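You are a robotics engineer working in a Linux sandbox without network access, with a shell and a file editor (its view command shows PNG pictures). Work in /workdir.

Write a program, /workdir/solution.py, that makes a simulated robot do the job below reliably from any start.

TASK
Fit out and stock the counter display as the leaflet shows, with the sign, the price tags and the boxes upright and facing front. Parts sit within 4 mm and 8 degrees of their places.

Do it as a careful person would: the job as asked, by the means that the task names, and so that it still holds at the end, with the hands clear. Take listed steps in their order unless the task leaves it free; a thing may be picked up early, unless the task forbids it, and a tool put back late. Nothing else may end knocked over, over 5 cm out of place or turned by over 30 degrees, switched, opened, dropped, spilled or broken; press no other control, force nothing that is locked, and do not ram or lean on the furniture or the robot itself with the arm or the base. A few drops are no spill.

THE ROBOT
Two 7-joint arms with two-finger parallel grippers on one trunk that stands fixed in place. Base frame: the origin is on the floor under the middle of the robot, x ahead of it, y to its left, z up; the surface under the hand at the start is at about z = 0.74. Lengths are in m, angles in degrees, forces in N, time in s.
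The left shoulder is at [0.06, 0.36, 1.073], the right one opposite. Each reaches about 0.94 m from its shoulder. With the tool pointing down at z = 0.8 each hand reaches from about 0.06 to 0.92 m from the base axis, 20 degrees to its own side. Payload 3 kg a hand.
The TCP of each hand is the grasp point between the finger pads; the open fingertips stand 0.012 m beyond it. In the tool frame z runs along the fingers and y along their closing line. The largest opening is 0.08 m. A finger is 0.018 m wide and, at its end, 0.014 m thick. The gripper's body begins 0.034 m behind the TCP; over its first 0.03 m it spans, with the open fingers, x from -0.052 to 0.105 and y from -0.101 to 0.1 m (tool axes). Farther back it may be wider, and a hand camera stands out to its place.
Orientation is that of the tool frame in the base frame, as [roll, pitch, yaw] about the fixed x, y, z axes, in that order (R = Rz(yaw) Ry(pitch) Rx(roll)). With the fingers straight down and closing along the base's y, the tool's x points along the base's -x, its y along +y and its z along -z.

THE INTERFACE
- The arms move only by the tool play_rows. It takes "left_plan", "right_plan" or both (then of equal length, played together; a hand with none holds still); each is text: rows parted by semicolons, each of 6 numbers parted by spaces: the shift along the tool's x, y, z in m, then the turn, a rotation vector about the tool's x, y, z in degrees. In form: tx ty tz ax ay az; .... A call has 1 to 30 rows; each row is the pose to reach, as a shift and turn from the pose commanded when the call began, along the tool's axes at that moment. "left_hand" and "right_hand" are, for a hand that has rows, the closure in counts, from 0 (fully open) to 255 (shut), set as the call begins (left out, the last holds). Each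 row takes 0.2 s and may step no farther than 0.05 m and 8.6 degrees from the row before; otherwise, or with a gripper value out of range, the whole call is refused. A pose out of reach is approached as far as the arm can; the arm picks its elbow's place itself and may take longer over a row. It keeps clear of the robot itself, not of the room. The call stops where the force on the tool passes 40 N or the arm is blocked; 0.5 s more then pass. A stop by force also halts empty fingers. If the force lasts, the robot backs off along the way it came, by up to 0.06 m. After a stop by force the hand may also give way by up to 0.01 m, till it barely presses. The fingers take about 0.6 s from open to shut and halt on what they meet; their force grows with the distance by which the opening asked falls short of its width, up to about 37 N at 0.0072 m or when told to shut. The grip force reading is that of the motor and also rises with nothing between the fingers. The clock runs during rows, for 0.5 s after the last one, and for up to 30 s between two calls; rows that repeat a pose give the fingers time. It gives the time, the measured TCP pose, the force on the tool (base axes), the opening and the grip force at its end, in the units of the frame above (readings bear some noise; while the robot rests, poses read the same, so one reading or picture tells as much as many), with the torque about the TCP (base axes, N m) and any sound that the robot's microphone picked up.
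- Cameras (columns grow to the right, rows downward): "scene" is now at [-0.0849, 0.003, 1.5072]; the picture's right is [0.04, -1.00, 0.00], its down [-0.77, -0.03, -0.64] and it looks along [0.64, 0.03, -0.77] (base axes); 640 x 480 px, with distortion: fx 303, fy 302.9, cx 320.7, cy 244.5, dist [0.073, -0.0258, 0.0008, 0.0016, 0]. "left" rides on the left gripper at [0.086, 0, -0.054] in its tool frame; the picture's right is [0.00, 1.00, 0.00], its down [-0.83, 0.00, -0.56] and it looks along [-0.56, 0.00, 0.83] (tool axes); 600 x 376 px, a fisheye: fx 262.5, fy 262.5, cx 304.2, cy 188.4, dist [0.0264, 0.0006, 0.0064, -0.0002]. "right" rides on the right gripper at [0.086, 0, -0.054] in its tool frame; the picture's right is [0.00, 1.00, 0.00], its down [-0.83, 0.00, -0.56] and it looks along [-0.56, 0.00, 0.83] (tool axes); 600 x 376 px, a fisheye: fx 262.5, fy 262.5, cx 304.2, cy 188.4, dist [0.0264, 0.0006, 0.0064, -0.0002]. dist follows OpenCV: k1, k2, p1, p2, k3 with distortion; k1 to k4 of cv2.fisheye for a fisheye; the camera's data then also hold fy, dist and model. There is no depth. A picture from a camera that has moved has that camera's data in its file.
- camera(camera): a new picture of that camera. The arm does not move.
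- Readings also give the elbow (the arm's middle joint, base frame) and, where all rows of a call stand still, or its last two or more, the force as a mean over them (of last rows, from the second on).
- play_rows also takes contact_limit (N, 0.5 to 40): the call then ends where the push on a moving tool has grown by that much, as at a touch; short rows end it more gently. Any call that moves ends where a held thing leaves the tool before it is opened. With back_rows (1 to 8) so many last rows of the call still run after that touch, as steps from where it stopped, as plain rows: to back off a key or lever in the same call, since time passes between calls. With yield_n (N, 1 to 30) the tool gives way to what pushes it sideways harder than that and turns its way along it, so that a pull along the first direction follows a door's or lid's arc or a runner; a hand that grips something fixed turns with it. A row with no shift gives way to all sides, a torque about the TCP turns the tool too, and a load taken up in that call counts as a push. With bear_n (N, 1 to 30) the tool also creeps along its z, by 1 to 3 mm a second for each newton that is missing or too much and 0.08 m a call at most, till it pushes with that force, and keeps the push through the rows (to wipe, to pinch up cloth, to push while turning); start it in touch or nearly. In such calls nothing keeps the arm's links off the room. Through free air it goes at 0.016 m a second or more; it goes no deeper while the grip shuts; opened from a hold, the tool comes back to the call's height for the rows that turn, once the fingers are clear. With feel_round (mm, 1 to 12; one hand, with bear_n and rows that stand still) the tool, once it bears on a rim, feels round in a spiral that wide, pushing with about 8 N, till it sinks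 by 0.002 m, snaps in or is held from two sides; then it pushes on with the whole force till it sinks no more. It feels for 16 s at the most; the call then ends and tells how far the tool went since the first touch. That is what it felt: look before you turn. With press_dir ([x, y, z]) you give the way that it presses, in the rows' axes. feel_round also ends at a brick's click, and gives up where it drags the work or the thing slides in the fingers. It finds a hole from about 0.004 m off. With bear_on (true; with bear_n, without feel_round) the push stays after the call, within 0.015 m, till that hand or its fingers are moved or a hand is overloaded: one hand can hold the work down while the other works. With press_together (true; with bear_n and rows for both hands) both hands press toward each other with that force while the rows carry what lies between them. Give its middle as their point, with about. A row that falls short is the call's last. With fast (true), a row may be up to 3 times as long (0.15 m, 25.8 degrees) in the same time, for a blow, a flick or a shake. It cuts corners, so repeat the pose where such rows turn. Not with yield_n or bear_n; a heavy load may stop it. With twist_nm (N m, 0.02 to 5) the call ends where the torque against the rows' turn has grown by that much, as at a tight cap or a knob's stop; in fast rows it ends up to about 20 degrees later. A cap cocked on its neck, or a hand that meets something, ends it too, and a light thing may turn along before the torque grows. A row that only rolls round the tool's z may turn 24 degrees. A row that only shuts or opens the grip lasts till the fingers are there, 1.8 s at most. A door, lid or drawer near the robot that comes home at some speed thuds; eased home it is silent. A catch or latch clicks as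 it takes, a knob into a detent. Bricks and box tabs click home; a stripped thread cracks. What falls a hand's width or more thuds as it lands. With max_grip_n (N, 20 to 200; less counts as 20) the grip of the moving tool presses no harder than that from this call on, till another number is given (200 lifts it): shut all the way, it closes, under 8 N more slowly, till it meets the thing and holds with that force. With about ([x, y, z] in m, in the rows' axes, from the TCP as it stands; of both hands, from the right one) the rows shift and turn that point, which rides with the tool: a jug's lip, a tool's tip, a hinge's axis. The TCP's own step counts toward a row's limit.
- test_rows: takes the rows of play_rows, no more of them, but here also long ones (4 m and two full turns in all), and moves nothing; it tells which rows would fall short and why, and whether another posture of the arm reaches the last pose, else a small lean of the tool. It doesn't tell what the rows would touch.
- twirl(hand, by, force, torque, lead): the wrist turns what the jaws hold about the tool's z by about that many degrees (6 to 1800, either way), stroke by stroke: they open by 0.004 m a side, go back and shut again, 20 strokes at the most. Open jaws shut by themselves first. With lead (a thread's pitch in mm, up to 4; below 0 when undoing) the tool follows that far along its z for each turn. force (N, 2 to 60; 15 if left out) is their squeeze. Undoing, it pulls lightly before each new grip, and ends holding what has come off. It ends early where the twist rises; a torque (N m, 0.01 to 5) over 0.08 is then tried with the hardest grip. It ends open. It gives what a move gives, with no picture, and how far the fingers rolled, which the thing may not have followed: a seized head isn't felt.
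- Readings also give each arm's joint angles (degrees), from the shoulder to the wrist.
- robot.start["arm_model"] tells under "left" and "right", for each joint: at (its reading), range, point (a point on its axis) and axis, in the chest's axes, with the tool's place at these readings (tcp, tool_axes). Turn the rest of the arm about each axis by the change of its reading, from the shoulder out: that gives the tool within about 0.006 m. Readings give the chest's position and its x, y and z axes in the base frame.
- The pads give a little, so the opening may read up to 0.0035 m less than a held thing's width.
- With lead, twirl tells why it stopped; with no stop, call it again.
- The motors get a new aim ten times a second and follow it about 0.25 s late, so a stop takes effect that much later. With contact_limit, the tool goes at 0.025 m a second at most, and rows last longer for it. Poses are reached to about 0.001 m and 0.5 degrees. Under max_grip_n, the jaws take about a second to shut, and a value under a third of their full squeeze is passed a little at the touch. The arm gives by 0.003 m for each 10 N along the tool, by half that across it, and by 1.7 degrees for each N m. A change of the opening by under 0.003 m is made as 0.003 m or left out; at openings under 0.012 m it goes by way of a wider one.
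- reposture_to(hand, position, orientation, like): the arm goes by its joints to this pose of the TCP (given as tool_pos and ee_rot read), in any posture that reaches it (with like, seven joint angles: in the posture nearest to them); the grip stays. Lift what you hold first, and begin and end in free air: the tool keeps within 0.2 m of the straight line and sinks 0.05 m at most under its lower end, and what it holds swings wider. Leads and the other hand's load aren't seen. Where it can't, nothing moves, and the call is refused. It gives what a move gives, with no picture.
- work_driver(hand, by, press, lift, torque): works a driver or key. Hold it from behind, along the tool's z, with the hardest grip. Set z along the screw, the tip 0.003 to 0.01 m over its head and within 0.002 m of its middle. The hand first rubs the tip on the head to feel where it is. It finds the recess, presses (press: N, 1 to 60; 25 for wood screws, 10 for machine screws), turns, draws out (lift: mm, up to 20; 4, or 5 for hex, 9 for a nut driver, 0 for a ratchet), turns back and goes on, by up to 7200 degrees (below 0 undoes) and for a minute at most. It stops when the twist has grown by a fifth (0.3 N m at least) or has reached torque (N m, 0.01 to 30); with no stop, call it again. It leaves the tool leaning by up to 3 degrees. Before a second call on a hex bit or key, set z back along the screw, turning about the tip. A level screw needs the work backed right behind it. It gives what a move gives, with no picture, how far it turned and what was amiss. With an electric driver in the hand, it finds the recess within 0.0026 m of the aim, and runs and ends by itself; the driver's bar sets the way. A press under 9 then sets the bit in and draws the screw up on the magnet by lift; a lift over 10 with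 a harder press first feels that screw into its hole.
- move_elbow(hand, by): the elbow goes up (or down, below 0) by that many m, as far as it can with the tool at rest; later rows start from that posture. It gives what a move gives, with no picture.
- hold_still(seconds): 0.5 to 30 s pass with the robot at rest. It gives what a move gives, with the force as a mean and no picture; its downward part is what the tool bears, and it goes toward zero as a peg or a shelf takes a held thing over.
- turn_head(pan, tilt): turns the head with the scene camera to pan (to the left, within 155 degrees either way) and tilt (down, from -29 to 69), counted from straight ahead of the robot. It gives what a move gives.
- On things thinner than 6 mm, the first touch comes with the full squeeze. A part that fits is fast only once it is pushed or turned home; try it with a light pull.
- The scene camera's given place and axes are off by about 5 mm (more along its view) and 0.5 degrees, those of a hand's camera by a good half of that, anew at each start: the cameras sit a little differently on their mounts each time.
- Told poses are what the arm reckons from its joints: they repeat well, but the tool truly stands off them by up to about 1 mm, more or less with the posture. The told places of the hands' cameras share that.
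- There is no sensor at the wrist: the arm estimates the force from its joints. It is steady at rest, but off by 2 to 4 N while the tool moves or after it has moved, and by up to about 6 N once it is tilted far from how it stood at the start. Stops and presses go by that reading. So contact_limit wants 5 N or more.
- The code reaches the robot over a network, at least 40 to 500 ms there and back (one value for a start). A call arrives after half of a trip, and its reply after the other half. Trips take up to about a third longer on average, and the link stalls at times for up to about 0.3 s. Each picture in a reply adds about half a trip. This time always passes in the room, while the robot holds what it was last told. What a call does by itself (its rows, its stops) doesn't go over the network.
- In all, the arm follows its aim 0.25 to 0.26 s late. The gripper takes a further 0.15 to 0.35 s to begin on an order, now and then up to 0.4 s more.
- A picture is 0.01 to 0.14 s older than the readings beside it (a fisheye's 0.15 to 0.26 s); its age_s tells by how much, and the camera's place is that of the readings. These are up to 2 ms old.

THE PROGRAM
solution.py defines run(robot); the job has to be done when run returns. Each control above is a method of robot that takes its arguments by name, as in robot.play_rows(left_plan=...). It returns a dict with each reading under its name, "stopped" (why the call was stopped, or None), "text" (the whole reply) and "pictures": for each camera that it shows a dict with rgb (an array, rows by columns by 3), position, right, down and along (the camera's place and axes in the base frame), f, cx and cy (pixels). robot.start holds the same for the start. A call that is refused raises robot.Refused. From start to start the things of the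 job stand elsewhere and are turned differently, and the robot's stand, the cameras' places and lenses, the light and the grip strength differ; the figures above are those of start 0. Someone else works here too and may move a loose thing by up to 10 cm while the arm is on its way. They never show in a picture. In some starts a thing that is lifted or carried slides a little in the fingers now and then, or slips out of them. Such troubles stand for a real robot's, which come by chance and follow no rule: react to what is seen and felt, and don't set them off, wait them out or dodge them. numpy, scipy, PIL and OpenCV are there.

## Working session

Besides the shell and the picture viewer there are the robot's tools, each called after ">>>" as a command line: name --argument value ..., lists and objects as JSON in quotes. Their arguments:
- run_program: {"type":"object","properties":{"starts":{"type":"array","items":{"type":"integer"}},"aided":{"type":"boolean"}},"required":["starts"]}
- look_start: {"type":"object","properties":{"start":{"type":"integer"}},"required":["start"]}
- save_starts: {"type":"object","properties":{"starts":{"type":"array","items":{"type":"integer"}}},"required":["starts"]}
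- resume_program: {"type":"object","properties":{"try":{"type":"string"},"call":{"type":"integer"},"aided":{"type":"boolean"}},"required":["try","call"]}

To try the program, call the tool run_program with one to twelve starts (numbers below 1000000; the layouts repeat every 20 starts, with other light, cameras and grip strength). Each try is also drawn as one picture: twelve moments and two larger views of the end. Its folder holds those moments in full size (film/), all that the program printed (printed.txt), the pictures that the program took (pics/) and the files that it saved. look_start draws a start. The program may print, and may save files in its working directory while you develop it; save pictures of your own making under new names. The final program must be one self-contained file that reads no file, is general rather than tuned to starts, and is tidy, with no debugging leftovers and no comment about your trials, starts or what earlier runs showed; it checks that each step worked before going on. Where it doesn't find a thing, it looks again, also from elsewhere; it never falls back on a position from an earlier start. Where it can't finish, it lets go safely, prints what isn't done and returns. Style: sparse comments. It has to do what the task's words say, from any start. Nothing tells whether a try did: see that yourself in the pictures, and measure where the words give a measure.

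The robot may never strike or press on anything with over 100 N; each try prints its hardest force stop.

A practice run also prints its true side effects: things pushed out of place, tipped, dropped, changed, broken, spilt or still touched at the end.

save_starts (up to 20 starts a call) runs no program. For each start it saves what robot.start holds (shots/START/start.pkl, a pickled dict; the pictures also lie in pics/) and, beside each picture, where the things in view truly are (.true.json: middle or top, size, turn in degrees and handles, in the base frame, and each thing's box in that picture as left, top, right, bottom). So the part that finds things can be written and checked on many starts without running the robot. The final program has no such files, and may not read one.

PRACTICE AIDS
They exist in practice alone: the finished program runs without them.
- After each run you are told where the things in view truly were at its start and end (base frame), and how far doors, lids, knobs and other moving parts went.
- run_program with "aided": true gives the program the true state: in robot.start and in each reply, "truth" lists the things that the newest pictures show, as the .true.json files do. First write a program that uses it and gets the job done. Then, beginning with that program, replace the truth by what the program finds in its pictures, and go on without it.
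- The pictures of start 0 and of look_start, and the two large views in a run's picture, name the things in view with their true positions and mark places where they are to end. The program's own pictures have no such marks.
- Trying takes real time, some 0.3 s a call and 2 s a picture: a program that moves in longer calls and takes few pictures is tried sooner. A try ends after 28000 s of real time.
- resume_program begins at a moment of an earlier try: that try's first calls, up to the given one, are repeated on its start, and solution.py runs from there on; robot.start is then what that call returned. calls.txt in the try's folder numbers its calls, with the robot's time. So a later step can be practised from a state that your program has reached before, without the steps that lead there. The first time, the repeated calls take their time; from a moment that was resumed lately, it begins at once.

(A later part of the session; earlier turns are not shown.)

>>> run_program --starts '[260,267,268,280,287,288,249,250,251,252,259,274]' --aided true

```text
start 260: the program ran to its end; ended at 1749 s after 782 calls; force stops 0; side effects: none; picture: runs/054_start260/film.png
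truly, at the start (base frame, m): counter display middle [0.699, -0.027, 0.797], turned 1.0 degrees; white price tag middle [0.353, -0.029, 0.779], turned -93.0 degrees; red price tag middle [0.366, 0.19, 0.779], turned -93.0 degrees; yellow price tag middle [0.347, -0.139, 0.779], turned -93.0 degrees; green price tag middle [0.359, 0.08, 0.779], turned -93.0 degrees; shelf divider middle [0.424, 0.197, 0.784], turned -93.0 degrees; shelf divider middle [0.404, -0.153, 0.784], turned -93.0 degrees; header sign middle [0.414, 0.022, 0.825], turned -93.0 degrees; mini cling film roll middle [0.412, 0.369, 0.767], turned 2.0 degrees; mini cling film roll middle [0.413, 0.457, 0.767], turned -2.0 degrees; mini cling film roll middle [0.413, 0.545, 0.767], turned 1.0 degrees; mini cling film box middle [0.637, 0.348, 0.766], turned 1.0 degrees; mini cling film box middle [0.638, 0.423, 0.766], turned -1.0 degrees; mini cling film box middle [0.638, 0.498, 0.766], turned 0.0 degrees; mini cling film box middle [0.638, 0.573, 0.766], turned -2.0 degrees; snack bag roll middle [0.418, -0.309, 0.767], turned -177.0 degrees
truly, at the end (base frame, m): counter display middle [0.698, -0.026, 0.797], turned 1.0 degrees; white price tag middle [0.589, -0.174, 0.777], turned 1.0 degrees; red price tag middle [0.814, -0.17, 0.777], turned 1.0 degrees; yellow price tag middle [0.586, -0.027, 0.838], turned 1.0 degrees; green price tag middle [0.81, -0.022, 0.838], turned 1.0 degrees; shelf divider middle [0.699, -0.099, 0.798], turned 91.0 degrees; shelf divider middle [0.697, 0.048, 0.859], turned -89.0 degrees; header sign middle [0.696, 0.123, 0.9], turned 1.0 degrees; mini cling film roll middle [0.586, -0.07, 0.787], turned -179.0 degrees; mini cling film roll middle [0.588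, -0.102, 0.82], turned -179.0 degrees; mini cling film roll middle [0.588, -0.133, 0.787], turned 1.0 degrees; mini cling film box middle [0.584, 0.076, 0.847], turned 1.0 degrees; mini cling film box middle [0.584, 0.077, 0.892], turned 1.0 degrees; mini cling film box middle [0.586, 0.016, 0.892], turned 1.0 degrees; mini cling film box middle [0.586, 0.015, 0.847], turned 1.0 degrees; snack bag roll middle [0.811, -0.066, 0.787], turned 1.0 degrees
silver roll, back: no hand can take it there
silver roll, back: no hand can take it there
silver roll, back: no hand can take it there
The display is fitted out and stocked.

start 267: the program ran to its end; ended at 1942 s after 872 calls; force stops 0; side effects: none; picture: runs/054_start267/film.png
truly, at the start (base frame, m): counter display middle [0.741, 0.135, 0.797], turned 2.0 degrees; white price tag middle [0.305, 0.07, 0.779], turned -89.0 degrees; red price tag middle [0.302, 0.29, 0.779], turned -89.0 degrees; yellow price tag middle [0.306, -0.04, 0.779], turned -89.0 degrees; green price tag middle [0.303, 0.18, 0.779], turned -89.0 degrees; shelf divider middle [0.36, 0.301, 0.784], turned -89.0 degrees; shelf divider middle [0.364, -0.049, 0.784], turned -89.0 degrees; header sign middle [0.362, 0.126, 0.825], turned -89.0 degrees; mini cling film roll middle [0.401, 0.456, 0.767], turned 1.0 degrees; mini cling film roll middle [0.403, 0.544, 0.767], turned -3.0 degrees; mini cling film roll middle [0.405, 0.632, 0.767], turned 0.0 degrees; mini cling film box middle [0.626, 0.43, 0.766], turned 0.0 degrees; mini cling film box middle [0.627, 0.505, 0.766], turned -2.0 degrees; mini cling film box middle [0.629, 0.58, 0.766], turned -1.0 degrees; mini cling film box middle [0.631,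 0.655, 0.766], turned -3.0 degrees; snack bag roll middle [0.467, -0.212, 0.767], turned -177.0 degrees
truly, at the end (base frame, m): counter display middle [0.74, 0.136, 0.797], turned 2.0 degrees; white price tag middle [0.632, -0.015, 0.777], turned 2.0 degrees; red price tag middle [0.857, -0.007, 0.777], turned 2.0 degrees; yellow price tag middle [0.627, 0.133, 0.838], turned 2.0 degrees; green price tag middle [0.852, 0.141, 0.838], turned 2.0 degrees; shelf divider middle [0.737, 0.209, 0.859], turned 92.0 degrees; shelf divider middle [0.743, 0.062, 0.798], turned -88.0 degrees; header sign middle [0.736, 0.282, 0.9], turned 2.0 degrees; mini cling film roll middle [0.632, 0.058, 0.821], turned 2.0 degrees; mini cling film roll middle [0.632, 0.026, 0.787], turned 2.0 degrees; mini cling film roll middle [0.63, 0.09, 0.787], turned 2.0 degrees; mini cling film box middle [0.623, 0.236, 0.847], turned 2.0 degrees; mini cling film box middle [0.625, 0.237, 0.892], turned 2.0 degrees; mini cling film box middle [0.626, 0.174, 0.892], turned 3.0 degrees; mini cling film box middle [0.627, 0.174, 0.847], turned 2.0 degrees; snack bag roll middle [0.855, 0.098, 0.787], turned -178.0 degrees
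red tag: stopped in row 4 (left hand): the held thing left the tool; the commanded pose is now the measured one
The display is fitted out and stocked.

start 268: the program ran to its end; ended at 1771 s after 746 calls; force stops 0; side effects: none; picture: runs/054_start268/film.png
truly, at the start (base frame, m): counter display middle [0.723, 0.112, 0.797], turned -8.0 degrees; white price tag middle [0.355, 0.069, 0.779], turned -91.0 degrees; red price tag middle [0.358, 0.289, 0.779], turned -91.0 degrees; yellow price tag middle [0.353, -0.041, 0.779], turned -91.0 degrees; green price tag middle [0.356, 0.179, 0.779], turned -91.0 degrees; shelf divider middle [0.416, 0.298, 0.784], turned -91.0 degrees; shelf divider middle [0.411, -0.052, 0.784], turned -91.0 degrees; header sign middle [0.414, 0.123, 0.825], turned -91.0 degrees; mini cling film roll middle [0.43, 0.453, 0.767], turned 4.0 degrees; mini cling film roll middle [0.426, 0.54, 0.767], turned 0.0 degrees; mini cling film roll middle [0.422, 0.628, 0.767], turned 3.0 degrees; mini cling film box middle [0.655, 0.442, 0.766], turned 3.0 degrees; mini cling film box middle [0.652, 0.517, 0.766], turned 1.0 degrees; mini cling film box middle [0.649, 0.592, 0.766], turned 3.0 degrees; mini cling film box middle [0.645, 0.667, 0.766], turned 1.0 degrees; snack bag roll middle [0.416, -0.204, 0.767], turned -180.0 degrees
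truly, at the end (base frame, m): counter display middle [0.723, 0.112, 0.797], turned -8.0 degrees; white price tag middle [0.59, -0.017, 0.777], turned -8.0 degrees; red price tag middle [0.813, -0.048, 0.777], turned -9.0 degrees; yellow price tag middle [0.612, 0.13, 0.838], turned -8.0 degrees; green price tag middle [0.835, 0.098, 0.838], turned -8.0 degrees; shelf divider middle [0.734, 0.187, 0.859], turned -98.0 degrees; shelf divider middle [0.712, 0.04, 0.798], turned -98.0 degrees; header sign middle [0.745, 0.258, 0.9], turned -8.0 degrees; mini cling film roll middle [0.607, 0.087, 0.787], turned 172.0 degrees; mini cling film roll middle [0.603, 0.056, 0.821], turned -8.0 degrees; mini cling film roll middle [0.596, 0.025, 0.787], turned -8.0 degrees; mini cling film box middle [0.627, 0.233, 0.847], turned -8.0 degrees; mini cling film box middle [0.627, 0.233, 0.892], turned -8.0 degrees; mini cling film box middle [0.619, 0.171, 0.892], turned -8.0 degrees; mini cling film box middle [0.618, 0.171, 0.847], turned -8.0 degrees; snack bag roll middle [0.82, -0.008, 0.787], turned -8.0 degrees
The display is fitted out and stocked.

start 280: the program ran to its end; ended at 1608 s after 776 calls; force stops 0; side effects: none; picture: runs/054_start280/film.png
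truly, at the start (base frame, m): counter display middle [0.699, -0.027, 0.797], turned 1.0 degrees; white price tag middle [0.353, -0.029, 0.779], turned -93.0 degrees; red price tag middle [0.366, 0.19, 0.779], turned -93.0 degrees; yellow price tag middle [0.347, -0.139, 0.779], turned -93.0 degrees; green price tag middle [0.359, 0.08, 0.779], turned -93.0 degrees; shelf divider middle [0.424, 0.197, 0.784], turned -93.0 degrees; shelf divider middle [0.404, -0.153, 0.784], turned -93.0 degrees; header sign middle [0.414, 0.022, 0.825], turned -93.0 degrees; mini cling film roll middle [0.412, 0.369, 0.767], turned 2.0 degrees; mini cling film roll middle [0.413, 0.457, 0.767], turned -2.0 degrees; mini cling film roll middle [0.413, 0.545, 0.767], turned 1.0 degrees; mini cling film box middle [0.637, 0.348, 0.766], turned 1.0 degrees; mini cling film box middle [0.638, 0.423, 0.766], turned -1.0 degrees; mini cling film box middle [0.638, 0.498, 0.766], turned 0.0 degrees; mini cling film box middle [0.638, 0.573, 0.766], turned -2.0 degrees; snack bag roll middle [0.418, -0.309, 0.767], turned -177.0 degrees
truly, at the end (base frame, m): counter display middle [0.698, -0.025, 0.797], turned 1.0 degrees; white price tag middle [0.586, -0.173, 0.777], turned 1.0 degrees; red price tag middle [0.811, -0.17, 0.777], turned 1.0 degrees; yellow price tag middle [0.585, -0.025, 0.838], turned 1.0 degrees; green price tag middle [0.81, -0.022, 0.838], turned 1.0 degrees; shelf divider middle [0.699, -0.098, 0.798], turned 91.0 degrees; shelf divider middle [0.697, 0.049, 0.859], turned -89.0 degrees; header sign middle [0.696, 0.122, 0.9], turned 1.0 degrees; mini cling film roll middle [0.585, -0.068, 0.787], turned -179.0 degrees; mini cling film roll middle [0.587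, -0.1, 0.821], turned 1.0 degrees; mini cling film roll middle [0.587, -0.132, 0.787], turned 1.0 degrees; mini cling film box middle [0.582, 0.077, 0.847], turned 1.0 degrees; mini cling film box middle [0.585, 0.077, 0.892], turned 1.0 degrees; mini cling film box middle [0.585, 0.015, 0.892], turned 1.0 degrees; mini cling film box middle [0.586, 0.016, 0.847], turned 1.0 degrees; snack bag roll middle [0.809, -0.065, 0.787], turned 1.0 degrees
The display is fitted out and stocked.

start 287: the program ran to its end; ended at 1864 s after 861 calls; force stops 0; side effects: none; picture: runs/054_start287/film.png
truly, at the start (base frame, m): counter display middle [0.741, 0.135, 0.797], turned 2.0 degrees; white price tag middle [0.305, 0.07, 0.779], turned -89.0 degrees; red price tag middle [0.302, 0.29, 0.779], turned -89.0 degrees; yellow price tag middle [0.306, -0.04, 0.779], turned -89.0 degrees; green price tag middle [0.303, 0.18, 0.779], turned -89.0 degrees; shelf divider middle [0.36, 0.301, 0.784], turned -89.0 degrees; shelf divider middle [0.364, -0.049, 0.784], turned -89.0 degrees; header sign middle [0.362, 0.126, 0.825], turned -89.0 degrees; mini cling film roll middle [0.401, 0.456, 0.767], turned 1.0 degrees; mini cling film roll middle [0.403, 0.544, 0.767], turned -3.0 degrees; mini cling film roll middle [0.405, 0.632, 0.767], turned 0.0 degrees; mini cling film box middle [0.626, 0.43, 0.766], turned 0.0 degrees; mini cling film box middle [0.627, 0.505, 0.766], turned -2.0 degrees; mini cling film box middle [0.629, 0.58, 0.766], turned -1.0 degrees; mini cling film box middle [0.631, 0.655, 0.766], turned -3.0 degrees; snack bag roll middle [0.467, -0.212, 0.767], turned -177.0 degrees
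truly, at the end (base frame, m): counter display middle [0.741, 0.135, 0.797], turned 2.0 degrees; white price tag middle [0.635, -0.016, 0.777], turned 2.0 degrees; red price tag middle [0.859, -0.007, 0.777], turned 2.0 degrees; yellow price tag middle [0.628, 0.132, 0.838], turned 2.0 degrees; green price tag middle [0.853, 0.141, 0.838], turned 2.0 degrees; shelf divider middle [0.738, 0.208, 0.859], turned 92.0 degrees; shelf divider middle [0.744, 0.061, 0.798], turned -88.0 degrees; header sign middle [0.735, 0.284, 0.9], turned 2.0 degrees; mini cling film roll middle [0.633, 0.057, 0.821], turned -178.0 degrees; mini cling film roll middle [0.632, 0.025, 0.787], turned 2.0 degrees; mini cling film roll middle [0.629, 0.089, 0.787], turned 2.0 degrees; mini cling film box middle [0.624, 0.236, 0.847], turned 3.0 degrees; mini cling film box middle [0.627, 0.174, 0.847], turned 2.0 degrees; mini cling film box middle [0.625, 0.236, 0.892], turned 2.0 degrees; mini cling film box middle [0.626, 0.175, 0.892], turned 3.0 degrees; snack bag roll middle [0.853, 0.097, 0.787], turned -178.0 degrees
white tag: stopped in row 11 (left hand): the held thing left the tool; the commanded pose is now the measured one
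The display is fitted out and stocked.

start 288: the program ran to its end; ended at 1910 s after 846 calls; force stops 0; side effects: none; picture: runs/054_start288/film.png
truly, at the start (base frame, m): counter display middle [0.723, 0.112, 0.797], turned -8.0 degrees; white price tag middle [0.355, 0.069, 0.779], turned -91.0 degrees; red price tag middle [0.358, 0.289, 0.779], turned -91.0 degrees; yellow price tag middle [0.353, -0.041, 0.779], turned -91.0 degrees; green price tag middle [0.356, 0.179, 0.779], turned -91.0 degrees; shelf divider middle [0.416, 0.298, 0.784], turned -91.0 degrees; shelf divider middle [0.411, -0.052, 0.784], turned -91.0 degrees; header sign middle [0.414, 0.123, 0.825], turned -91.0 degrees; mini cling film roll middle [0.43, 0.453, 0.767], turned 4.0 degrees; mini cling film roll middle [0.426, 0.54, 0.767], turned 0.0 degrees; mini cling film roll middle [0.422, 0.628, 0.767], turned 3.0 degrees; mini cling film box middle [0.655, 0.442, 0.766], turned 3.0 degrees; mini cling film box middle [0.652, 0.517, 0.766], turned 1.0 degrees; mini cling film box middle [0.649, 0.592, 0.766], turned 3.0 degrees; mini cling film box middle [0.645, 0.667, 0.766], turned 1.0 degrees; snack bag roll middle [0.416, -0.204, 0.767], turned -180.0 degrees
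truly, at the end (base frame, m): counter display middle [0.723, 0.113, 0.797], turned -8.0 degrees; white price tag middle [0.589, -0.016, 0.777], turned -8.0 degrees; red price tag middle [0.812, -0.048, 0.777], turned -8.0 degrees; yellow price tag middle [0.611, 0.131, 0.838], turned -8.0 degrees; green price tag middle [0.835, 0.098, 0.838], turned -8.0 degrees; shelf divider middle [0.734, 0.187, 0.859], turned -98.0 degrees; shelf divider middle [0.712, 0.04, 0.798], turned -98.0 degrees; header sign middle [0.745, 0.258, 0.9], turned -8.0 degrees; mini cling film roll middle [0.604, 0.088, 0.787], turned 172.0 degrees; mini cling film roll middle [0.601, 0.056, 0.82], turned -8.0 degrees; mini cling film roll middle [0.596, 0.025, 0.787], turned -8.0 degrees; mini cling film box middle [0.626, 0.231, 0.847], turned -8.0 degrees; mini cling film box middle [0.627, 0.231, 0.892], turned -9.0 degrees; mini cling film box middle [0.617, 0.172, 0.892], turned -8.0 degrees; mini cling film box middle [0.618, 0.17, 0.847], turned -8.0 degrees; snack bag roll middle [0.82, -0.008, 0.787], turned -8.0 degrees
silver roll, top: the display is not where it was
The display is fitted out and stocked.

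start 249: the program ran to its end; ended at 1937 s after 824 calls; force stops 0; side effects: none; picture: runs/054_start249/film.png
truly, at the start (base frame, m): counter display middle [0.631, 0.111, 0.797], turned -90.0 degrees; white price tag middle [0.367, 0.069, 0.779], turned -90.0 degrees; red price tag middle [0.368, 0.289, 0.779], turned -90.0 degrees; yellow price tag middle [0.367, -0.041, 0.779], turned -90.0 degrees; green price tag middle [0.368, 0.179, 0.779], turned -90.0 degrees; shelf divider middle [0.426, 0.299, 0.784], turned -90.0 degrees; shelf divider middle [0.425, -0.051, 0.784], turned -90.0 degrees; header sign middle [0.425, 0.124, 0.825], turned -90.0 degrees; mini cling film roll middle [0.463, 0.45, 0.767], turned 3.0 degrees; mini cling film roll middle [0.462, 0.538, 0.767], turned -1.0 degrees; mini cling film roll middle [0.46, 0.626, 0.767], turned 2.0 degrees; mini cling film box middle [0.689, 0.434, 0.766], turned 2.0 degrees; mini cling film box middle [0.687, 0.509, 0.766], turned 0.0 degrees; mini cling film box middle [0.686, 0.584, 0.766], turned 2.0 degrees; mini cling film box middle [0.685, 0.659, 0.766], turned 0.0 degrees; snack bag roll middle [0.499, -0.198, 0.767], turned -178.0 degrees
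truly, at the end (base frame, m): counter display middle [0.631, 0.111, 0.797], turned -90.0 degrees; white price tag middle [0.485, 0.225, 0.777], turned -90.0 degrees; red price tag middle [0.485, -0.001, 0.777], turned -90.0 degrees; yellow price tag middle [0.633, 0.224, 0.838], turned -90.0 degrees; green price tag middle [0.632, -0.001, 0.838], turned -90.0 degrees; shelf divider middle [0.705, 0.111, 0.859], turned 0.0 degrees; shelf divider middle [0.558, 0.111, 0.798], turned 180.0 degrees; header sign middle [0.778, 0.11, 0.9], turned -90.0 degrees; mini cling film roll middle [0.526, 0.224, 0.787], turned 90.0 degrees; mini cling film roll middle [0.557, 0.223, 0.82], turned -90.0 degrees; mini cling film roll middle [0.589, 0.223, 0.787], turned -90.0 degrees; mini cling film box middle [0.675, 0.223, 0.892], turned -90.0 degrees; mini cling film box middle [0.675, 0.223, 0.847], turned -90.0 degrees; mini cling film box middle [0.736, 0.223, 0.892], turned -90.0 degrees; snack bag roll middle [0.589, -0.002, 0.787], turned -90.0 degrees; snack bag roll middle [0.557, -0.001, 0.82], turned 90.0 degrees
box, back: stopped in row 9 (left hand): the held thing left the tool; the commanded pose is now the measured one
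green roll, top: it does not go into its place
The display is fitted out and stocked.

start 250: the program ran to its end; ended at 1322 s after 670 calls; force stops 1, the hardest at 40 N; side effects: none; picture: runs/054_start250/film.png
truly, at the start (base frame, m): counter display middle [0.613, 0.019, 0.797], turned -93.0 degrees; white price tag middle [0.327, -0.029, 0.779], turned -90.0 degrees; red price tag middle [0.329, 0.191, 0.779], turned -90.0 degrees; yellow price tag middle [0.327, -0.139, 0.779], turned -90.0 degrees; green price tag middle [0.328, 0.081, 0.779], turned -90.0 degrees; shelf divider middle [0.387, 0.201, 0.784], turned -90.0 degrees; shelf divider middle [0.385, -0.149, 0.784], turned -90.0 degrees; header sign middle [0.386, 0.026, 0.825], turned -90.0 degrees; mini cling film roll middle [0.4, 0.379, 0.767], turned 0.0 degrees; mini cling film roll middle [0.403, 0.467, 0.767], turned -4.0 degrees; mini cling film roll middle [0.407, 0.555, 0.767], turned -1.0 degrees; mini cling film box middle [0.624, 0.351, 0.766], turned -1.0 degrees; mini cling film box middle [0.627, 0.426, 0.766], turned -3.0 degrees; mini cling film box middle [0.63, 0.501, 0.766], turned -2.0 degrees; mini cling film box middle [0.632, 0.576, 0.766], turned -4.0 degrees; snack bag roll middle [0.5, -0.33, 0.767], turned -177.0 degrees
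truly, at the end (base frame, m): counter display middle [0.613, 0.019, 0.797], turned -93.0 degrees; white price tag middle [0.472, 0.139, 0.777], turned -93.0 degrees; red price tag middle [0.461, -0.086, 0.777], turned -93.0 degrees; yellow price tag middle [0.62, 0.132, 0.838], turned -93.0 degrees; green price tag middle [0.609, -0.093, 0.838], turned -93.0 degrees; shelf divider middle [0.54, 0.023, 0.798], turned -3.0 degrees; shelf divider middle [0.688, 0.015, 0.859], turned 178.0 degrees; header sign middle [0.76, 0.011, 0.9], turned -93.0 degrees; mini cling film roll middle [0.514, 0.138, 0.787], turned 87.0 degrees; mini cling film roll middle [0.545, 0.135, 0.821], turned -93.0 degrees; mini cling film roll middle [0.577, 0.135, 0.787], turned -93.0 degrees; mini cling film box middle [0.724, 0.125, 0.892], turned -93.0 degrees; mini cling film box middle [0.663, 0.129, 0.892], turned -93.0 degrees; mini cling film box middle [0.663, 0.129, 0.847], turned -92.0 degrees; snack bag roll middle [0.566, -0.091, 0.787], turned -93.0 degrees; snack bag roll middle [0.503, -0.088, 0.787], turned 87.0 degrees
The display is fitted out and stocked.

start 251: the program ran to its end; ended at 1454 s after 696 calls; force stops 0; side effects: none; picture: runs/054_start251/film.png
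truly, at the start (base frame, m): counter display middle [0.632, 0.096, 0.797], turned -91.0 degrees; white price tag middle [0.373, 0.02, 0.779], turned -90.0 degrees; red price tag middle [0.373, 0.24, 0.779], turned -90.0 degrees; yellow price tag middle [0.373, -0.09, 0.779], turned -90.0 degrees; green price tag middle [0.373, 0.13, 0.779], turned -90.0 degrees; shelf divider middle [0.431, 0.25, 0.784], turned -90.0 degrees; shelf divider middle [0.431, -0.1, 0.784], turned -90.0 degrees; header sign middle [0.431, 0.075, 0.825], turned -90.0 degrees; mini cling film roll middle [0.469, 0.413, 0.767], turned 1.0 degrees; mini cling film roll middle [0.471, 0.501, 0.767], turned -3.0 degrees; mini cling film roll middle [0.473, 0.589, 0.767], turned 0.0 degrees; mini cling film box middle [0.693, 0.387, 0.766], turned 0.0 degrees; mini cling film box middle [0.695, 0.462, 0.766], turned -2.0 degrees; mini cling film box middle [0.697, 0.537, 0.766], turned -1.0 degrees; mini cling film box middle [0.698, 0.612, 0.766], turned -3.0 degrees; snack bag roll middle [0.464, -0.256, 0.767], turned -178.0 degrees
truly, at the end (base frame, m): counter display middle [0.632, 0.096, 0.797], turned -91.0 degrees; white price tag middle [0.488, 0.211, 0.777], turned -91.0 degrees; red price tag middle [0.483, -0.013, 0.777], turned -91.0 degrees; yellow price tag middle [0.636, 0.209, 0.838], turned -91.0 degrees; green price tag middle [0.631, -0.017, 0.838], turned -91.0 degrees; shelf divider middle [0.558, 0.098, 0.798], turned -2.0 degrees; shelf divider middle [0.706, 0.094, 0.859], turned 179.0 degrees; header sign middle [0.779, 0.092, 0.9], turned -91.0 degrees; mini cling film roll middle [0.561, 0.211, 0.821], turned -91.0 degrees; mini cling film roll middle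 [0.53, 0.211, 0.787], turned -91.0 degrees; mini cling film roll middle [0.593, 0.209, 0.787], turned -91.0 degrees; mini cling film box middle [0.679, 0.207, 0.892], turned -91.0 degrees; mini cling film box middle [0.679, 0.208, 0.847], turned -91.0 degrees; mini cling film box middle [0.741, 0.207, 0.892], turned -91.0 degrees; mini cling film box middle [0.74, 0.207, 0.847], turned -91.0 degrees; snack bag roll middle [0.588, -0.015, 0.787], turned -91.0 degrees
The display is fitted out and stocked.

start 252: the program ran to its end; ended at 1421 s after 720 calls; force stops 0; side effects: none; picture: runs/054_start252/film.png
truly, at the start (base frame, m): counter display middle [0.65, 0.175, 0.797], turned -87.0 degrees; white price tag middle [0.358, 0.076, 0.779], turned -90.0 degrees; red price tag middle [0.359, 0.296, 0.779], turned -90.0 degrees; yellow price tag middle [0.358, -0.034, 0.779], turned -90.0 degrees; green price tag middle [0.358, 0.186, 0.779], turned -90.0 degrees; shelf divider middle [0.417, 0.305, 0.784], turned -90.0 degrees; shelf divider middle [0.416, -0.045, 0.784], turned -90.0 degrees; header sign middle [0.416, 0.13, 0.825], turned -90.0 degrees; mini cling film roll middle [0.473, 0.517, 0.767], turned 5.0 degrees; mini cling film roll middle [0.468, 0.605, 0.767], turned 1.0 degrees; mini cling film roll middle [0.464, 0.693, 0.767], turned 4.0 degrees; mini cling film box middle [0.699, 0.508, 0.766], turned 4.0 degrees; mini cling film box middle [0.695, 0.583, 0.766], turned 2.0 degrees; mini cling film box middle [0.691, 0.658, 0.766], turned 3.0 degrees; mini cling film box middle [0.687, 0.733, 0.766], turned 1.0 degrees; snack bag roll middle [0.583, -0.156, 0.767], turned -178.0 degrees
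truly, at the end (base frame, m): counter display middle [0.65, 0.175, 0.797], turned -87.0 degrees; white price tag middle [0.498, 0.278, 0.777], turned -86.0 degrees; red price tag middle [0.51, 0.054, 0.777], turned -87.0 degrees; yellow price tag middle [0.645, 0.288, 0.838], turned -87.0 degrees; green price tag middle [0.658, 0.063, 0.838], turned -87.0 degrees; shelf divider middle [0.724, 0.179, 0.859], turned 3.0 degrees; shelf divider middle [0.577, 0.171, 0.798], turned -177.0 degrees; header sign middle [0.796, 0.182, 0.9], turned -87.0 degrees; mini cling film roll middle [0.538, 0.281, 0.787], turned -87.0 degrees; mini cling film roll middle [0.57, 0.283, 0.82], turned -87.0 degrees; mini cling film roll middle [0.602, 0.286, 0.787], turned -87.0 degrees; mini cling film box middle [0.688, 0.29, 0.892], turned -86.0 degrees; mini cling film box middle [0.688, 0.29, 0.847], turned -87.0 degrees; mini cling film box middle [0.749, 0.292, 0.892], turned -87.0 degrees; mini cling film box middle [0.749, 0.293, 0.847], turned -87.0 degrees; snack bag roll middle [0.583, 0.059, 0.821], turned -87.0 degrees
The display is fitted out and stocked.

start 259: the program ran to its end; ended at 1431 s after 682 calls; force stops 0; side effects: none; picture: runs/054_start259/film.png
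truly, at the start (base frame, m): counter display middle [0.706, 0.05, 0.797], turned -91.0 degrees; white price tag middle [0.433, -0.024, 0.779], turned -83.0 degrees; red price tag middle [0.408, 0.194, 0.779], turned -83.0 degrees; yellow price tag middle [0.446, -0.134, 0.779], turned -83.0 degrees; green price tag middle [0.421, 0.085, 0.779], turned -83.0 degrees; shelf divider middle [0.465, 0.211, 0.784], turned -83.0 degrees; shelf divider middle [0.505, -0.137, 0.784], turned -83.0 degrees; header sign middle [0.485, 0.037, 0.825], turned -83.0 degrees; mini cling film roll middle [0.515, 0.374, 0.767], turned 2.0 degrees; mini cling film roll middle [0.515, 0.462, 0.767], turned -2.0 degrees; mini cling film roll middle [0.515, 0.55, 0.767], turned 1.0 degrees; mini cling film box middle [0.74, 0.354, 0.766], turned 1.0 degrees; mini cling film box middle [0.74, 0.429, 0.766], turned -1.0 degrees; mini cling film box middle [0.74, 0.504, 0.766], turned 1.0 degrees; mini cling film box middle [0.74, 0.579, 0.766], turned -1.0 degrees; snack bag roll middle [0.566, -0.327, 0.767], turned -179.0 degrees
truly, at the end (base frame, m): counter display middle [0.706, 0.05, 0.797], turned -91.0 degrees; white price tag middle [0.561, 0.164, 0.777], turned -90.0 degrees; red price tag middle [0.558, -0.061, 0.777], turned -91.0 degrees; yellow price tag middle [0.709, 0.162, 0.838], turned -91.0 degrees; green price tag middle [0.706, -0.062, 0.838], turned -91.0 degrees; shelf divider middle [0.781, 0.049, 0.859], turned 179.0 degrees; shelf divider middle [0.633, 0.051, 0.798], turned 179.0 degrees; header sign middle [0.853, 0.048, 0.9], turned -91.0 degrees; mini cling film roll middle [0.602, 0.163, 0.787], turned -91.0 degrees; mini cling film roll middle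 [0.634, 0.163, 0.821], turned -91.0 degrees; mini cling film roll middle [0.666, 0.162, 0.787], turned -91.0 degrees; mini cling film box middle [0.752, 0.163, 0.892], turned -90.0 degrees; mini cling film box middle [0.813, 0.162, 0.892], turned -91.0 degrees; mini cling film box middle [0.751, 0.162, 0.847], turned -91.0 degrees; snack bag roll middle [0.663, -0.062, 0.787], turned -91.0 degrees; snack bag roll middle [0.599, -0.061, 0.787], turned -91.0 degrees
The display is fitted out and stocked.

start 274: the program ran to its end; ended at 1809 s after 785 calls; force stops 0; side effects: none; picture: runs/054_start274/film.png
truly, at the start (base frame, m): counter display middle [0.69, 0.01, 0.797], turned -91.0 degrees; white price tag middle [0.431, -0.029, 0.779], turned -90.0 degrees; red price tag middle [0.431, 0.191, 0.779], turned -90.0 degrees; yellow price tag middle [0.431, -0.139, 0.779], turned -90.0 degrees; green price tag middle [0.431, 0.081, 0.779], turned -90.0 degrees; shelf divider middle [0.489, 0.201, 0.784], turned -90.0 degrees; shelf divider middle [0.489, -0.149, 0.784], turned -90.0 degrees; header sign middle [0.489, 0.026, 0.825], turned -90.0 degrees; mini cling film roll middle [0.515, 0.365, 0.767], turned 1.0 degrees; mini cling film roll middle [0.517, 0.453, 0.767], turned -3.0 degrees; mini cling film roll middle [0.518, 0.541, 0.767], turned 0.0 degrees; mini cling film box middle [0.74, 0.341, 0.766], turned 0.0 degrees; mini cling film box middle [0.741, 0.416, 0.766], turned -2.0 degrees; mini cling film box middle [0.743, 0.491, 0.766], turned 0.0 degrees; mini cling film box middle [0.744, 0.566, 0.766], turned -2.0 degrees; snack bag roll middle [0.528, -0.3, 0.767], turned -179.0 degrees
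truly, at the end (base frame, m): counter display middle [0.69, 0.01, 0.797], turned -91.0 degrees; white price tag middle [0.546, 0.125, 0.777], turned -91.0 degrees; red price tag middle [0.541, -0.101, 0.777], turned -91.0 degrees; yellow price tag middle [0.694, 0.122, 0.838], turned -91.0 degrees; green price tag middle [0.69, -0.103, 0.838], turned -91.0 degrees; shelf divider middle [0.764, 0.008, 0.859], turned -1.0 degrees; shelf divider middle [0.617, 0.011, 0.798], turned 179.0 degrees; header sign middle [0.837, 0.006, 0.9], turned -91.0 degrees; mini cling film roll middle [0.619, 0.124, 0.821], turned -91.0 degrees; mini cling film roll middle [0.587, 0.124, 0.787], turned -91.0 degrees; mini cling film roll middle [0.651, 0.123, 0.787], turned -91.0 degrees; mini cling film box middle [0.736, 0.121, 0.892], turned -91.0 degrees; mini cling film box middle [0.735, 0.12, 0.847], turned -91.0 degrees; mini cling film box middle [0.798, 0.119, 0.892], turned -91.0 degrees; snack bag roll middle [0.583, -0.102, 0.787], turned -91.0 degrees; snack bag roll middle [0.615, -0.101, 0.82], turned -91.0 degrees
red tag: stopped in row 6 (right hand): the held thing left the tool; the commanded pose is now the measured one
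The display is fitted out and stocked.
```

```bash
cd /workdir && grep FINAL runs/054_*/log.txt; python3 dev/anom.py '054_*' | grep -v ' scan ' | grep -v 'down p' | grep -v ORIENT | grep -E '^==|note|hunt|shown|again' | cut -c1-170 | head -120
```

```text
runs/054_start249/log.txt:FINAL 2 unseen; sign [1.0 -0.3 1.3]; white tag [-1.5 -0.3 -0.5]
runs/054_start250/log.txt:FINAL 2 unseen; silver roll, back [-1.7 0.7 0.4]; silver roll, front [-1.7 -0.4 0.4]
runs/054_start251/log.txt:FINAL 2 unseen; sign [1.0 -0.2 1.1]; top box, back [-0.7 1.1 0.2]
runs/054_start252/log.txt:FINAL 2 unseen; sign [1.5 -1.1 1.2]; silver roll, front [0.2 -1.6 0.4]
runs/054_start259/log.txt:FINAL 2 unseen; red roll, front [-0.5 -1.8 0.3]; red tag [-0.1 -1.2 -0.7]
runs/054_start260/log.txt:FINAL 2 unseen; sign [1.1 1.7 1.2]; box, front [1.4 -0.7 0.3]
runs/054_start267/log.txt:FINAL 2 unseen; sign [1.5 -1.3 1.3]; box, front [1.0 -1.8 0.4]
runs/054_start268/log.txt:FINAL 2 unseen; silver roll, top [1.6 0.8 0.4]; sign [1.2 0.3 1.2]
runs/054_start274/log.txt:FINAL 2 unseen; sign [1.6 -0.3 1.2]; box, front [1.8 -0.8 0.3]
runs/054_start280/log.txt:FINAL 2 unseen; red tag [-2.0 -1.2 -0.7]; box, back [-1.7 -1.6 0.2]
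runs/054_start287/log.txt:FINAL 2 unseen; red roll, back [-2.1 -0.3 0.3]; sign [-0.1 1.8 1.1]
runs/054_start288/log.txt:FINAL 2 unseen; box, back [-0.6 -2.9 0.5]; box, front [0.3 -2.9 0.5]
== 054_start249
  note p57 #294 CARRY <run_path>.Setback: stopped in row 9 (left hand): the held thing left the tool
  shown p109 #521 sup0.23 [10.1 -0.0 -11.4 0.0 4.7 -0.0] e0.07
  shown p111 #532 sup0.24 [-6.4 -0.0 -32.6 -0.0 7.8 -0.0] e0.16
  note p112 #539 CARRY <run_path>.Setback: it does not go into its place
  shown p114 #552 sup0.24 [-6.3 -0.0 -32.9 -0.0 7.5 -0.0] e0.16
  note p114 #561 SETBACK it does not go into its place
  again p116 #567 sup0.20 [-1.2 16.5 -0.2 0.0 -0.2 -2.4] e0.25
  again p119 #573 sup0.84 [7.9 -1.9 5.9 0.2 6.2 2.7] e0.83
  note p162 #795 STRAIGHTEN [0.0 -2.3 -0.0 0.0 0.0 1.3]
== 054_start250
== 054_start251
== 054_start252
  shown p53 #294 sup1.00 [-2.9 -0.0 -9.5 0.0 -1.5 0.0] e1.00 true[-0.9 -1.9 0.1] y0 t1 th-0 n56
== 054_start259
  note p70 #347 STRAIGHTEN [-0.3 -2.7 -0.0 0.0 0.0 0.4]
== 054_start260
  note p124 #630 off [-1.6 1.0 4.3 -0.0 0.8 0.2] true[-1.5 1.2 0.4] y-0 t87
  note p124 #630 SETBACK no hand can take it there
  note p126 #640 off [-1.6 1.0 3.8 0.0 0.9 0.3] true[-1.5 1.2 0.4] y-0 t87
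  note p126 #640 SETBACK no hand can take it there
  note p128 #656 off [-1.4 1.4 3.4 0.0 0.9 0.3] true[-1.5 1.2 0.4] y-0 t87
  note p128 #656 SETBACK no hand can take it there
  note p130 #672 off [-1.6 1.5 3.1 0.0 0.8 0.2] true[-1.5 1.2 0.4] y-0 t87
== 054_start267
  note p51 #265 CARRY <run_path>.Setback: stopped in row 4 (left hand): the held thing left the tool
  shown p60 #315 sup1.00 [0.1 1.9 0.7 -0.2 0.2 -0.1] e1.00 true[-0.5 -0.8 -0.0] y-0 t53 th-52 n127
  note p83 #447 STRAIGHTEN [-1.2 -2.5 -0.0 0.0 0.0 0.8]
  again p156 #821 sup0.53 [0.3 0.2 0.3 -0.0 0.1 -0.9] e0.67 true[-0.1 31.8 -33.8] y1 t92
  again p167 #868 sup0.48 [0.1 -0.2 -0.1 0.0 -0.1 -0.1] e0.63 true[-0.2 32.0 -33.8] y1 t92
== 054_start268
  note p57 #309 off [-3.0 -1.3 0.0 0.0 -0.0 -0.4] true[-0.6 0.2 -0.6] y-1 t0
== 054_start274
  note p51 #270 CARRY <run_path>.Setback: stopped in row 6 (right hand): the held thing left the tool
  shown p59 #323 sup1.00 [0.0 0.4 0.0 0.7 0.0 -0.5] e1.00 true[0.4 -0.1 0.2] y0 t71 th71 n99
== 054_start280
  note p31 #148 off [2.3 3.0 0.5 -0.0 0.1 0.1] true[1.8 1.2 1.1] y-0 t1
  note p50 #258 off [-3.5 2.6 0.0 0.0 0.0 -0.3] true[-3.1 2.8 -0.7] y-0 t0
  again p57 #292 sup0.84 [-5.3 0.7 0.2 0.0 -0.0 -1.0] e0.71 true[3.2 -0.5 -0.9] y1 t0
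  note p57 #292 off [-4.7 0.7 0.2 0.0 -0.0 -0.9] true[-1.5 0.1 -0.7] y-0 t0
  again p64 #326 sup0.85 [-5.2 1.0 0.2 -0.0 -0.0 -0.9] e0.74 true[2.7 -0.8 -0.9] y1 t0
  note p64 #326 off [-4.6 0.9 0.2 -0.0 -0.0 -0.8] true[-1.9 -0.0 -0.7] y-0 t0
  shown p71 #356 sup1.00 [-1.5 0.0 -0.1 0.0 0.2 0.0] e1.00 true[1.7 -0.5 0.8] y0 t1
  note p75 #373 STRAIGHTEN [-2.5 -0.9 -0.0 0.0 0.0 -0.1]
  note p84 #417 off [0.4 3.2 0.8 0.0 0.1 -0.9] true[0.3 3.2 0.2] y-1 t0
  note p84 #417 STRAIGHTEN [-0.3 -3.2 -0.0 0.0 0.0 0.9]
  note p153 #759 off [2.9 -0.1 -0.1 -0.0 0.3 0.4] true[1.9 -1.0 0.2] y0 t0
  note p153 #759 STRAIGHTEN [0.0 0.1 0.0 0.0 0.0 -0.4]
== 054_start287
  note p46 #224 CARRY <run_path>.Setback: stopped in row 11 (left hand): the held thing left the tool
  shown p56 #295 sup0.67 [-13.8 0.0 -30.6 0.0 17.9 0.0] e0.33 true[-0.3 -0.2 1.1] y0 t18 th-0 n45
== 054_start288
  note p72 #380 off [0.6 3.7 0.1 0.0 -0.5 -0.5] true[0.2 3.3 0.3] y0 t0
  note p72 #380 STRAIGHTEN [-0.7 -3.7 -0.0 0.0 0.0 0.5]
  shown p122 #637 sup0.51 [-1.1 0.0 -17.0 0.0 -6.1 -0.0] e0.68 true[0.7 0.5 0.3] y0 t76
  note p143 #741 CARRY <run_path>.DisplayMoved: the display is not where it was
  note p144 #752 SETBACK the display is not where it was
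  note p159 #804 off [0.1 4.6 0.4 -0.0 -0.2 -1.5] true[-0.5 3.8 0.5] y-2 t0
  note p159 #804 STRAIGHTEN [0.0 -4.6 -0.0 0.0 0.0 1.5]
  note p161 #819 off [-0.7 2.7 0.5 0.0 -0.5 0.2] true[-1.4 2.5 0.5] y0 t0
  note p161 #819 STRAIGHTEN [0.0 -2.7 -0.0 0.0 0.0 -0.2]
```

```bash
cd /workdir && grep -n 'silver roll, back' runs/054_start260/log.txt; awk '/silver roll, back/{f=1} f{print} /silver roll, front/{exit}' runs/054_start260/log.txt | cut -c1-170; echo; grep -n -B12 -A12 'STOP' runs/054_start250/log.txt | cut -c1-250
```

```text
244:silver roll, back: l c6.6 s-65 cam-1 ln0 rl34 rel[-7 11] t=1254
silver roll, back: l c6.6 s-65 cam-1 ln0 rl34 rel[-7 11] t=1254
   #591 reposture_to right [-45.9, -35.0, 0.8, 140.1, 0.3, 74.9, -45.6]
   #592 hold_still right [-45.9, -35.0, 0.8, 140.2, 0.3, 74.9, -45.6]
   #595 reposture_to left [0.6, -20.0, -2.2, 162.8, -0.8, 37.1, -178.9]
   #596 hold_still right [-45.8, -35.0, 0.7, 140.1, 0.3, 74.9, -45.5]
  pre p118 #597 sup0.97 [-1.5 0.8 -0.0 0.0 0.0 0.0] e0.92 true[1.0 -0.7 0.2] y0 t75
  near p119 #603 sup0.94 [-0.3 -0.1 0.0 -0.0 0.0 -0.0] e0.71 true[1.3 -0.6 0.2] y0 t75
  gripped p120 #606 op45.5 F[-2.2 -0.6 -0.8] true[1.0 -0.8 0.2] y0 t75 d[-0.0 -0.0 0.0 0.0 0.0 0.0]
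  slide p121 #608 m0.96 [0.0 0.0 0.0]
  watch p121 #608 op45.5 F[-1.1 -1.2 -1.1] true[1.0 0.2 0.0] y0 t75 d[-0.0 -0.0 0.0 0.0 0.0 0.0]
  slide p122 #611 m0.86 [0.0 0.0 0.0]
  watch p122 #611 op45.5 F[-0.2 -4.3 -0.3] true[0.8 0.9 0.5] y-0 t115 d[-0.0 -0.0 0.0 0.0 0.0 0.0]
  sight p122 #611 sup0.68/592 [-0.4 1.3 -0.3 -0.1]
  down p122 #615 short0.6 F[-1.7 -2.8 -2.5]  q[40 54 13 77 -31 81 66]
   #619 reposture_to left [42.4, 38.8, 0.7, 80.1, -0.3, 61.0, 44.3]
   #620 hold_still right [-45.7, -35.0, 0.7, 140.2, 0.2, 74.9, -45.5]
  post p123 #622 sup0.98 [-1.2 2.6 0.2 -0.0 -0.3 -0.1] e0.95 true[-0.4 -1.3 0.2] y-0 t87
   #625 reposture_to left [-46.0, -34.7, 0.9, 140.0, 0.6, 75.0, -45.2]
   #626 hold_still right [-45.7, -35.0, 0.7, 140.1, 0.2, 74.9, -45.5]
   #628 reposture_to right [30.4, 9.4, 0.6, 114.5, -0.2, 56.3, 55.1]
   #629 hold_still right [30.4, 9.4, 0.7, 114.5, -0.2, 56.3, 55.1]
  again p124 #630 sup0.94 [-1.6 1.1 4.3 -0.0 0.8 0.1] e0.87 true[0.0 0.2 -3.9] y-0 t87
  note p124 #630 off [-1.6 1.0 4.3 -0.0 0.8 0.2] true[-1.5 1.2 0.4] y-0 t87
  note p124 #630 SETBACK no hand can take it there
  post p125 #632 sup0.91 [0.5 -2.3 -0.3 0.0 0.1 0.1] e0.69 true[-0.5 2.4 -3.6] y-0 t87
   #634 reposture_to right [-45.9, -34.5, 0.9, 139.8, 0.7, 74.6, -46.0]
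   #635 hold_still right [-45.9, -34.5, 0.9, 139.8, 0.7, 74.6, -46.0]
   #638 reposture_to left [43.3, 39.3, -0.2, 78.8, -0.2, 61.9, 44.2]
   #639 hold_still right [-45.8, -34.5, 0.8, 139.8, 0.7, 74.6, -45.9]
  post p126 #640 sup0.97 [-0.6 2.3 -0.2 -0.0 -0.0 0.1] e0.92 true[0.1 0.1 -3.4] y-0 t87
  note p126 #640 off [-1.6 1.0 3.8 0.0 0.9 0.3] true[-1.5 1.2 0.4] y-0 t87
  note p126 #640 SETBACK no hand can take it there
   #643 reposture_to left [-45.9, -34.6, 0.7, 140.3, 0.3, 74.1, -45.4]
   #644 hold_still right [-45.8, -34.5, 0.8, 139.8, 0.6, 74.6, -45.9]
   #646 reposture_to right [22.9, 13.2, 0.3, 120.0, -0.3, 47.4, 23.5]
   #647 hold_still right [22.8, 13.2, 0.3, 120.0, -0.4, 47.4, 23.6]
  post p127 #648 sup0.97 [0.4 -1.8 -0.4 0.0 0.2 0.0] e0.92 true[-0.3 1.9 -3.1] y-1 t87
   #650 reposture_to right [-45.9, -34.8, 0.6, 140.4, 0.6, 74.5, -45.8]
   #651 hold_still right [-45.8, -34.8, 0.5, 140.4, 0.6, 74.5, -45.7]
   #654 reposture_to left [42.6, 38.7, 0.6, 79.8, -0.3, 61.4, 44.2]
   #655 hold_still right [-45.8, -34.8, 0.5, 140.4, 0.6, 74.5, -45.7]
  post p128 #656 sup0.97 [-0.2 2.1 -0.1 0.0 -0.1 -0.0] e0.92 true[-0.1 -0.2 -3.0] y-0 t87
  note p128 #656 off [-1.4 1.4 3.4 0.0 0.9 0.3] true[-1.5 1.2 0.4] y-0 t87
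  note p128 #656 SETBACK no hand can take it there
   #659 reposture_to left [-46.4, -34.1, 1.0, 139.8, 0.9, 74.4, -45.9]
   #660 hold_still right [-45.8, -34.8, 0.5, 140.5, 0.5, 74.5, -45.7]
   #662 reposture_to right [22.3, 13.2, 1.1, 120.3, -0.5, 46.5, 23.7]
   #663 hold_still right [22.2, 13.1, 1.1, 120.4, -0.5, 46.5, 23.7]
  post p129 #664 sup0.97 [0.5 -2.2 -0.3 0.0 0.1 0.0] e0.92 true[-0.7 2.0 -2.7] y-0 t87
   #666 reposture_to right [-45.9, -34.7, 0.8, 139.9, 0.3, 75.1, -45.2]
   #667 hold_still right [-45.8, -34.7, 0.7, 139.9, 0.3, 75.0, -45.1]
   #670 reposture_to left [42.9, 38.9, 0.3, 79.3, -0.1, 62.0, 43.8]
   #671 hold_still right [-45.8, -34.7, 0.7, 140.0, 0.3, 75.0, -45.1]
  post p130 #672 sup0.98 [-0.8 2.4 0.0 -0.0 -0.3 -0.1] e0.95 true[0.1 -0.4 -2.7] y-0 t87
  note p130 #672 off [-1.6 1.5 3.1 0.0 0.8 0.2] true[-1.5 1.2 0.4] y-0 t87
silver roll, front: l c3.8 s-51 cam-1 ln-1 rl15 rel[-6 6] t=1524

118-  post p61 #311 sup0.90 [0.5 1.1 0.2 0.0 -0.7 -0.7] e0.88 true[-0.9 -0.3 0.0] y0 t0
119-  note p61 #311 off [0.5 1.0 0.2 0.0 -0.7 -0.7] true[-0.4 0.7 0.3] y-0 t0
120-box, front: l c4.1 s-33 cam-1 ln0 rl0 rel[0 22] t=583
121-  pre p62 #313 sup0.98 [0.0 -0.0 -0.1 0.0 -0.1 -0.1] e0.92 true[-0.5 0.9 -0.1] y-1 t0
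122-  near p63 #319 sup0.98 [0.3 0.3 0.1 -0.0 0.0 -0.0] e0.87 true[-0.8 0.6 -0.2] y-0 t0
123-  gripped p64 #325 op44.8 F[-1.1 -1.0 0.4] true[-0.5 0.4 -0.1] y0 t0 d[-0.0 0.0 0.0 0.0 -0.0 -0.0]
124-  slide p65 #327 m0.97 [0.0 0.0 0.0]
125-  watch p65 #327 op44.8 F[-1.0 -1.4 -3.6] true[0.3 -0.0 0.3] y-1 t0 d[-0.0 0.0 0.0 0.0 -0.0 -0.0]
126-  slide p66 #329 m0.96 [0.0 0.0 0.0]
127-  watch p66 #329 op44.8 F[-0.4 -1.0 -2.3] true[-1.1 0.1 0.4] y0 t0 d[-0.0 0.0 0.0 0.0 -0.0 -0.0]
128-  sight p66 #329 sup0.46/295 [1.3 -0.4 -0.1 -0.0]
129-  down p66 #332 short1.0 F[0.0 0.9 -1.6]  q[14 29 4 108 -3 43 -72]
130:   #333 STOP stopped in row 1 (left hand): the force on the tool passed its limit at 40 N (the readings are from after the stop); the commanded pose is now the measured one
131-  post p67 #337 sup0.96 [0.7 1.4 0.3 -0.0 -0.5 0.2] e0.91 true[-1.3 -0.3 0.0] y0 t0
132-  note p67 #337 off [0.6 1.5 0.3 0.0 -0.5 0.2] true[-0.7 1.2 0.3] y1 t0
133-  post p68 #339 sup0.82 [-0.0 1.3 -0.0 0.0 -0.0 -0.1] e0.80 true[-1.0 0.4 0.0] y0 t0
134-  note p68 #339 off [0.3 2.3 0.2 0.0 -0.7 -0.7] true[-0.7 2.7 0.3] y-0 t0
135-top box, back: l c3.3 s-31 cam-1 ln0 rl0 rel[0 0] t=633
136-  pre p69 #341 sup0.91 [-0.1 0.3 -0.0 -0.0 -0.0 0.1] e0.84 true[-0.3 0.6 -0.3] y-0 t0
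137-  near p71 #349 sup0.96 [0.2 0.2 -0.3 -0.0 -0.0 -0.1] e0.81 true[-0.4 0.4 0.0] y0 t0
138-  gripped p72 #355 op44.8 F[-1.1 -0.8 0.3] true[-0.2 0.2 -0.4] y-0 t0 d[0.0 0.0 -0.0 0.0 0.0 -0.0]
139-  slide p73 #357 m0.97 [0.0 0.0 0.0]
140-  watch p73 #357 op44.8 F[0.0 -0.8 -1.0] true[0.1 0.8 0.2] y-0 t0 d[0.0 0.0 -0.0 0.0 0.0 -0.0]
141-  slide p74 #360 m0.96 [0.0 0.0 0.0]
142-  watch p74 #360 op44.8 F[-0.6 -0.8 1.2] true[-0.3 0.3 0.2] y-0 t0 d[0.0 0.0 -0.0 0.0 0.0 -0.0]
```

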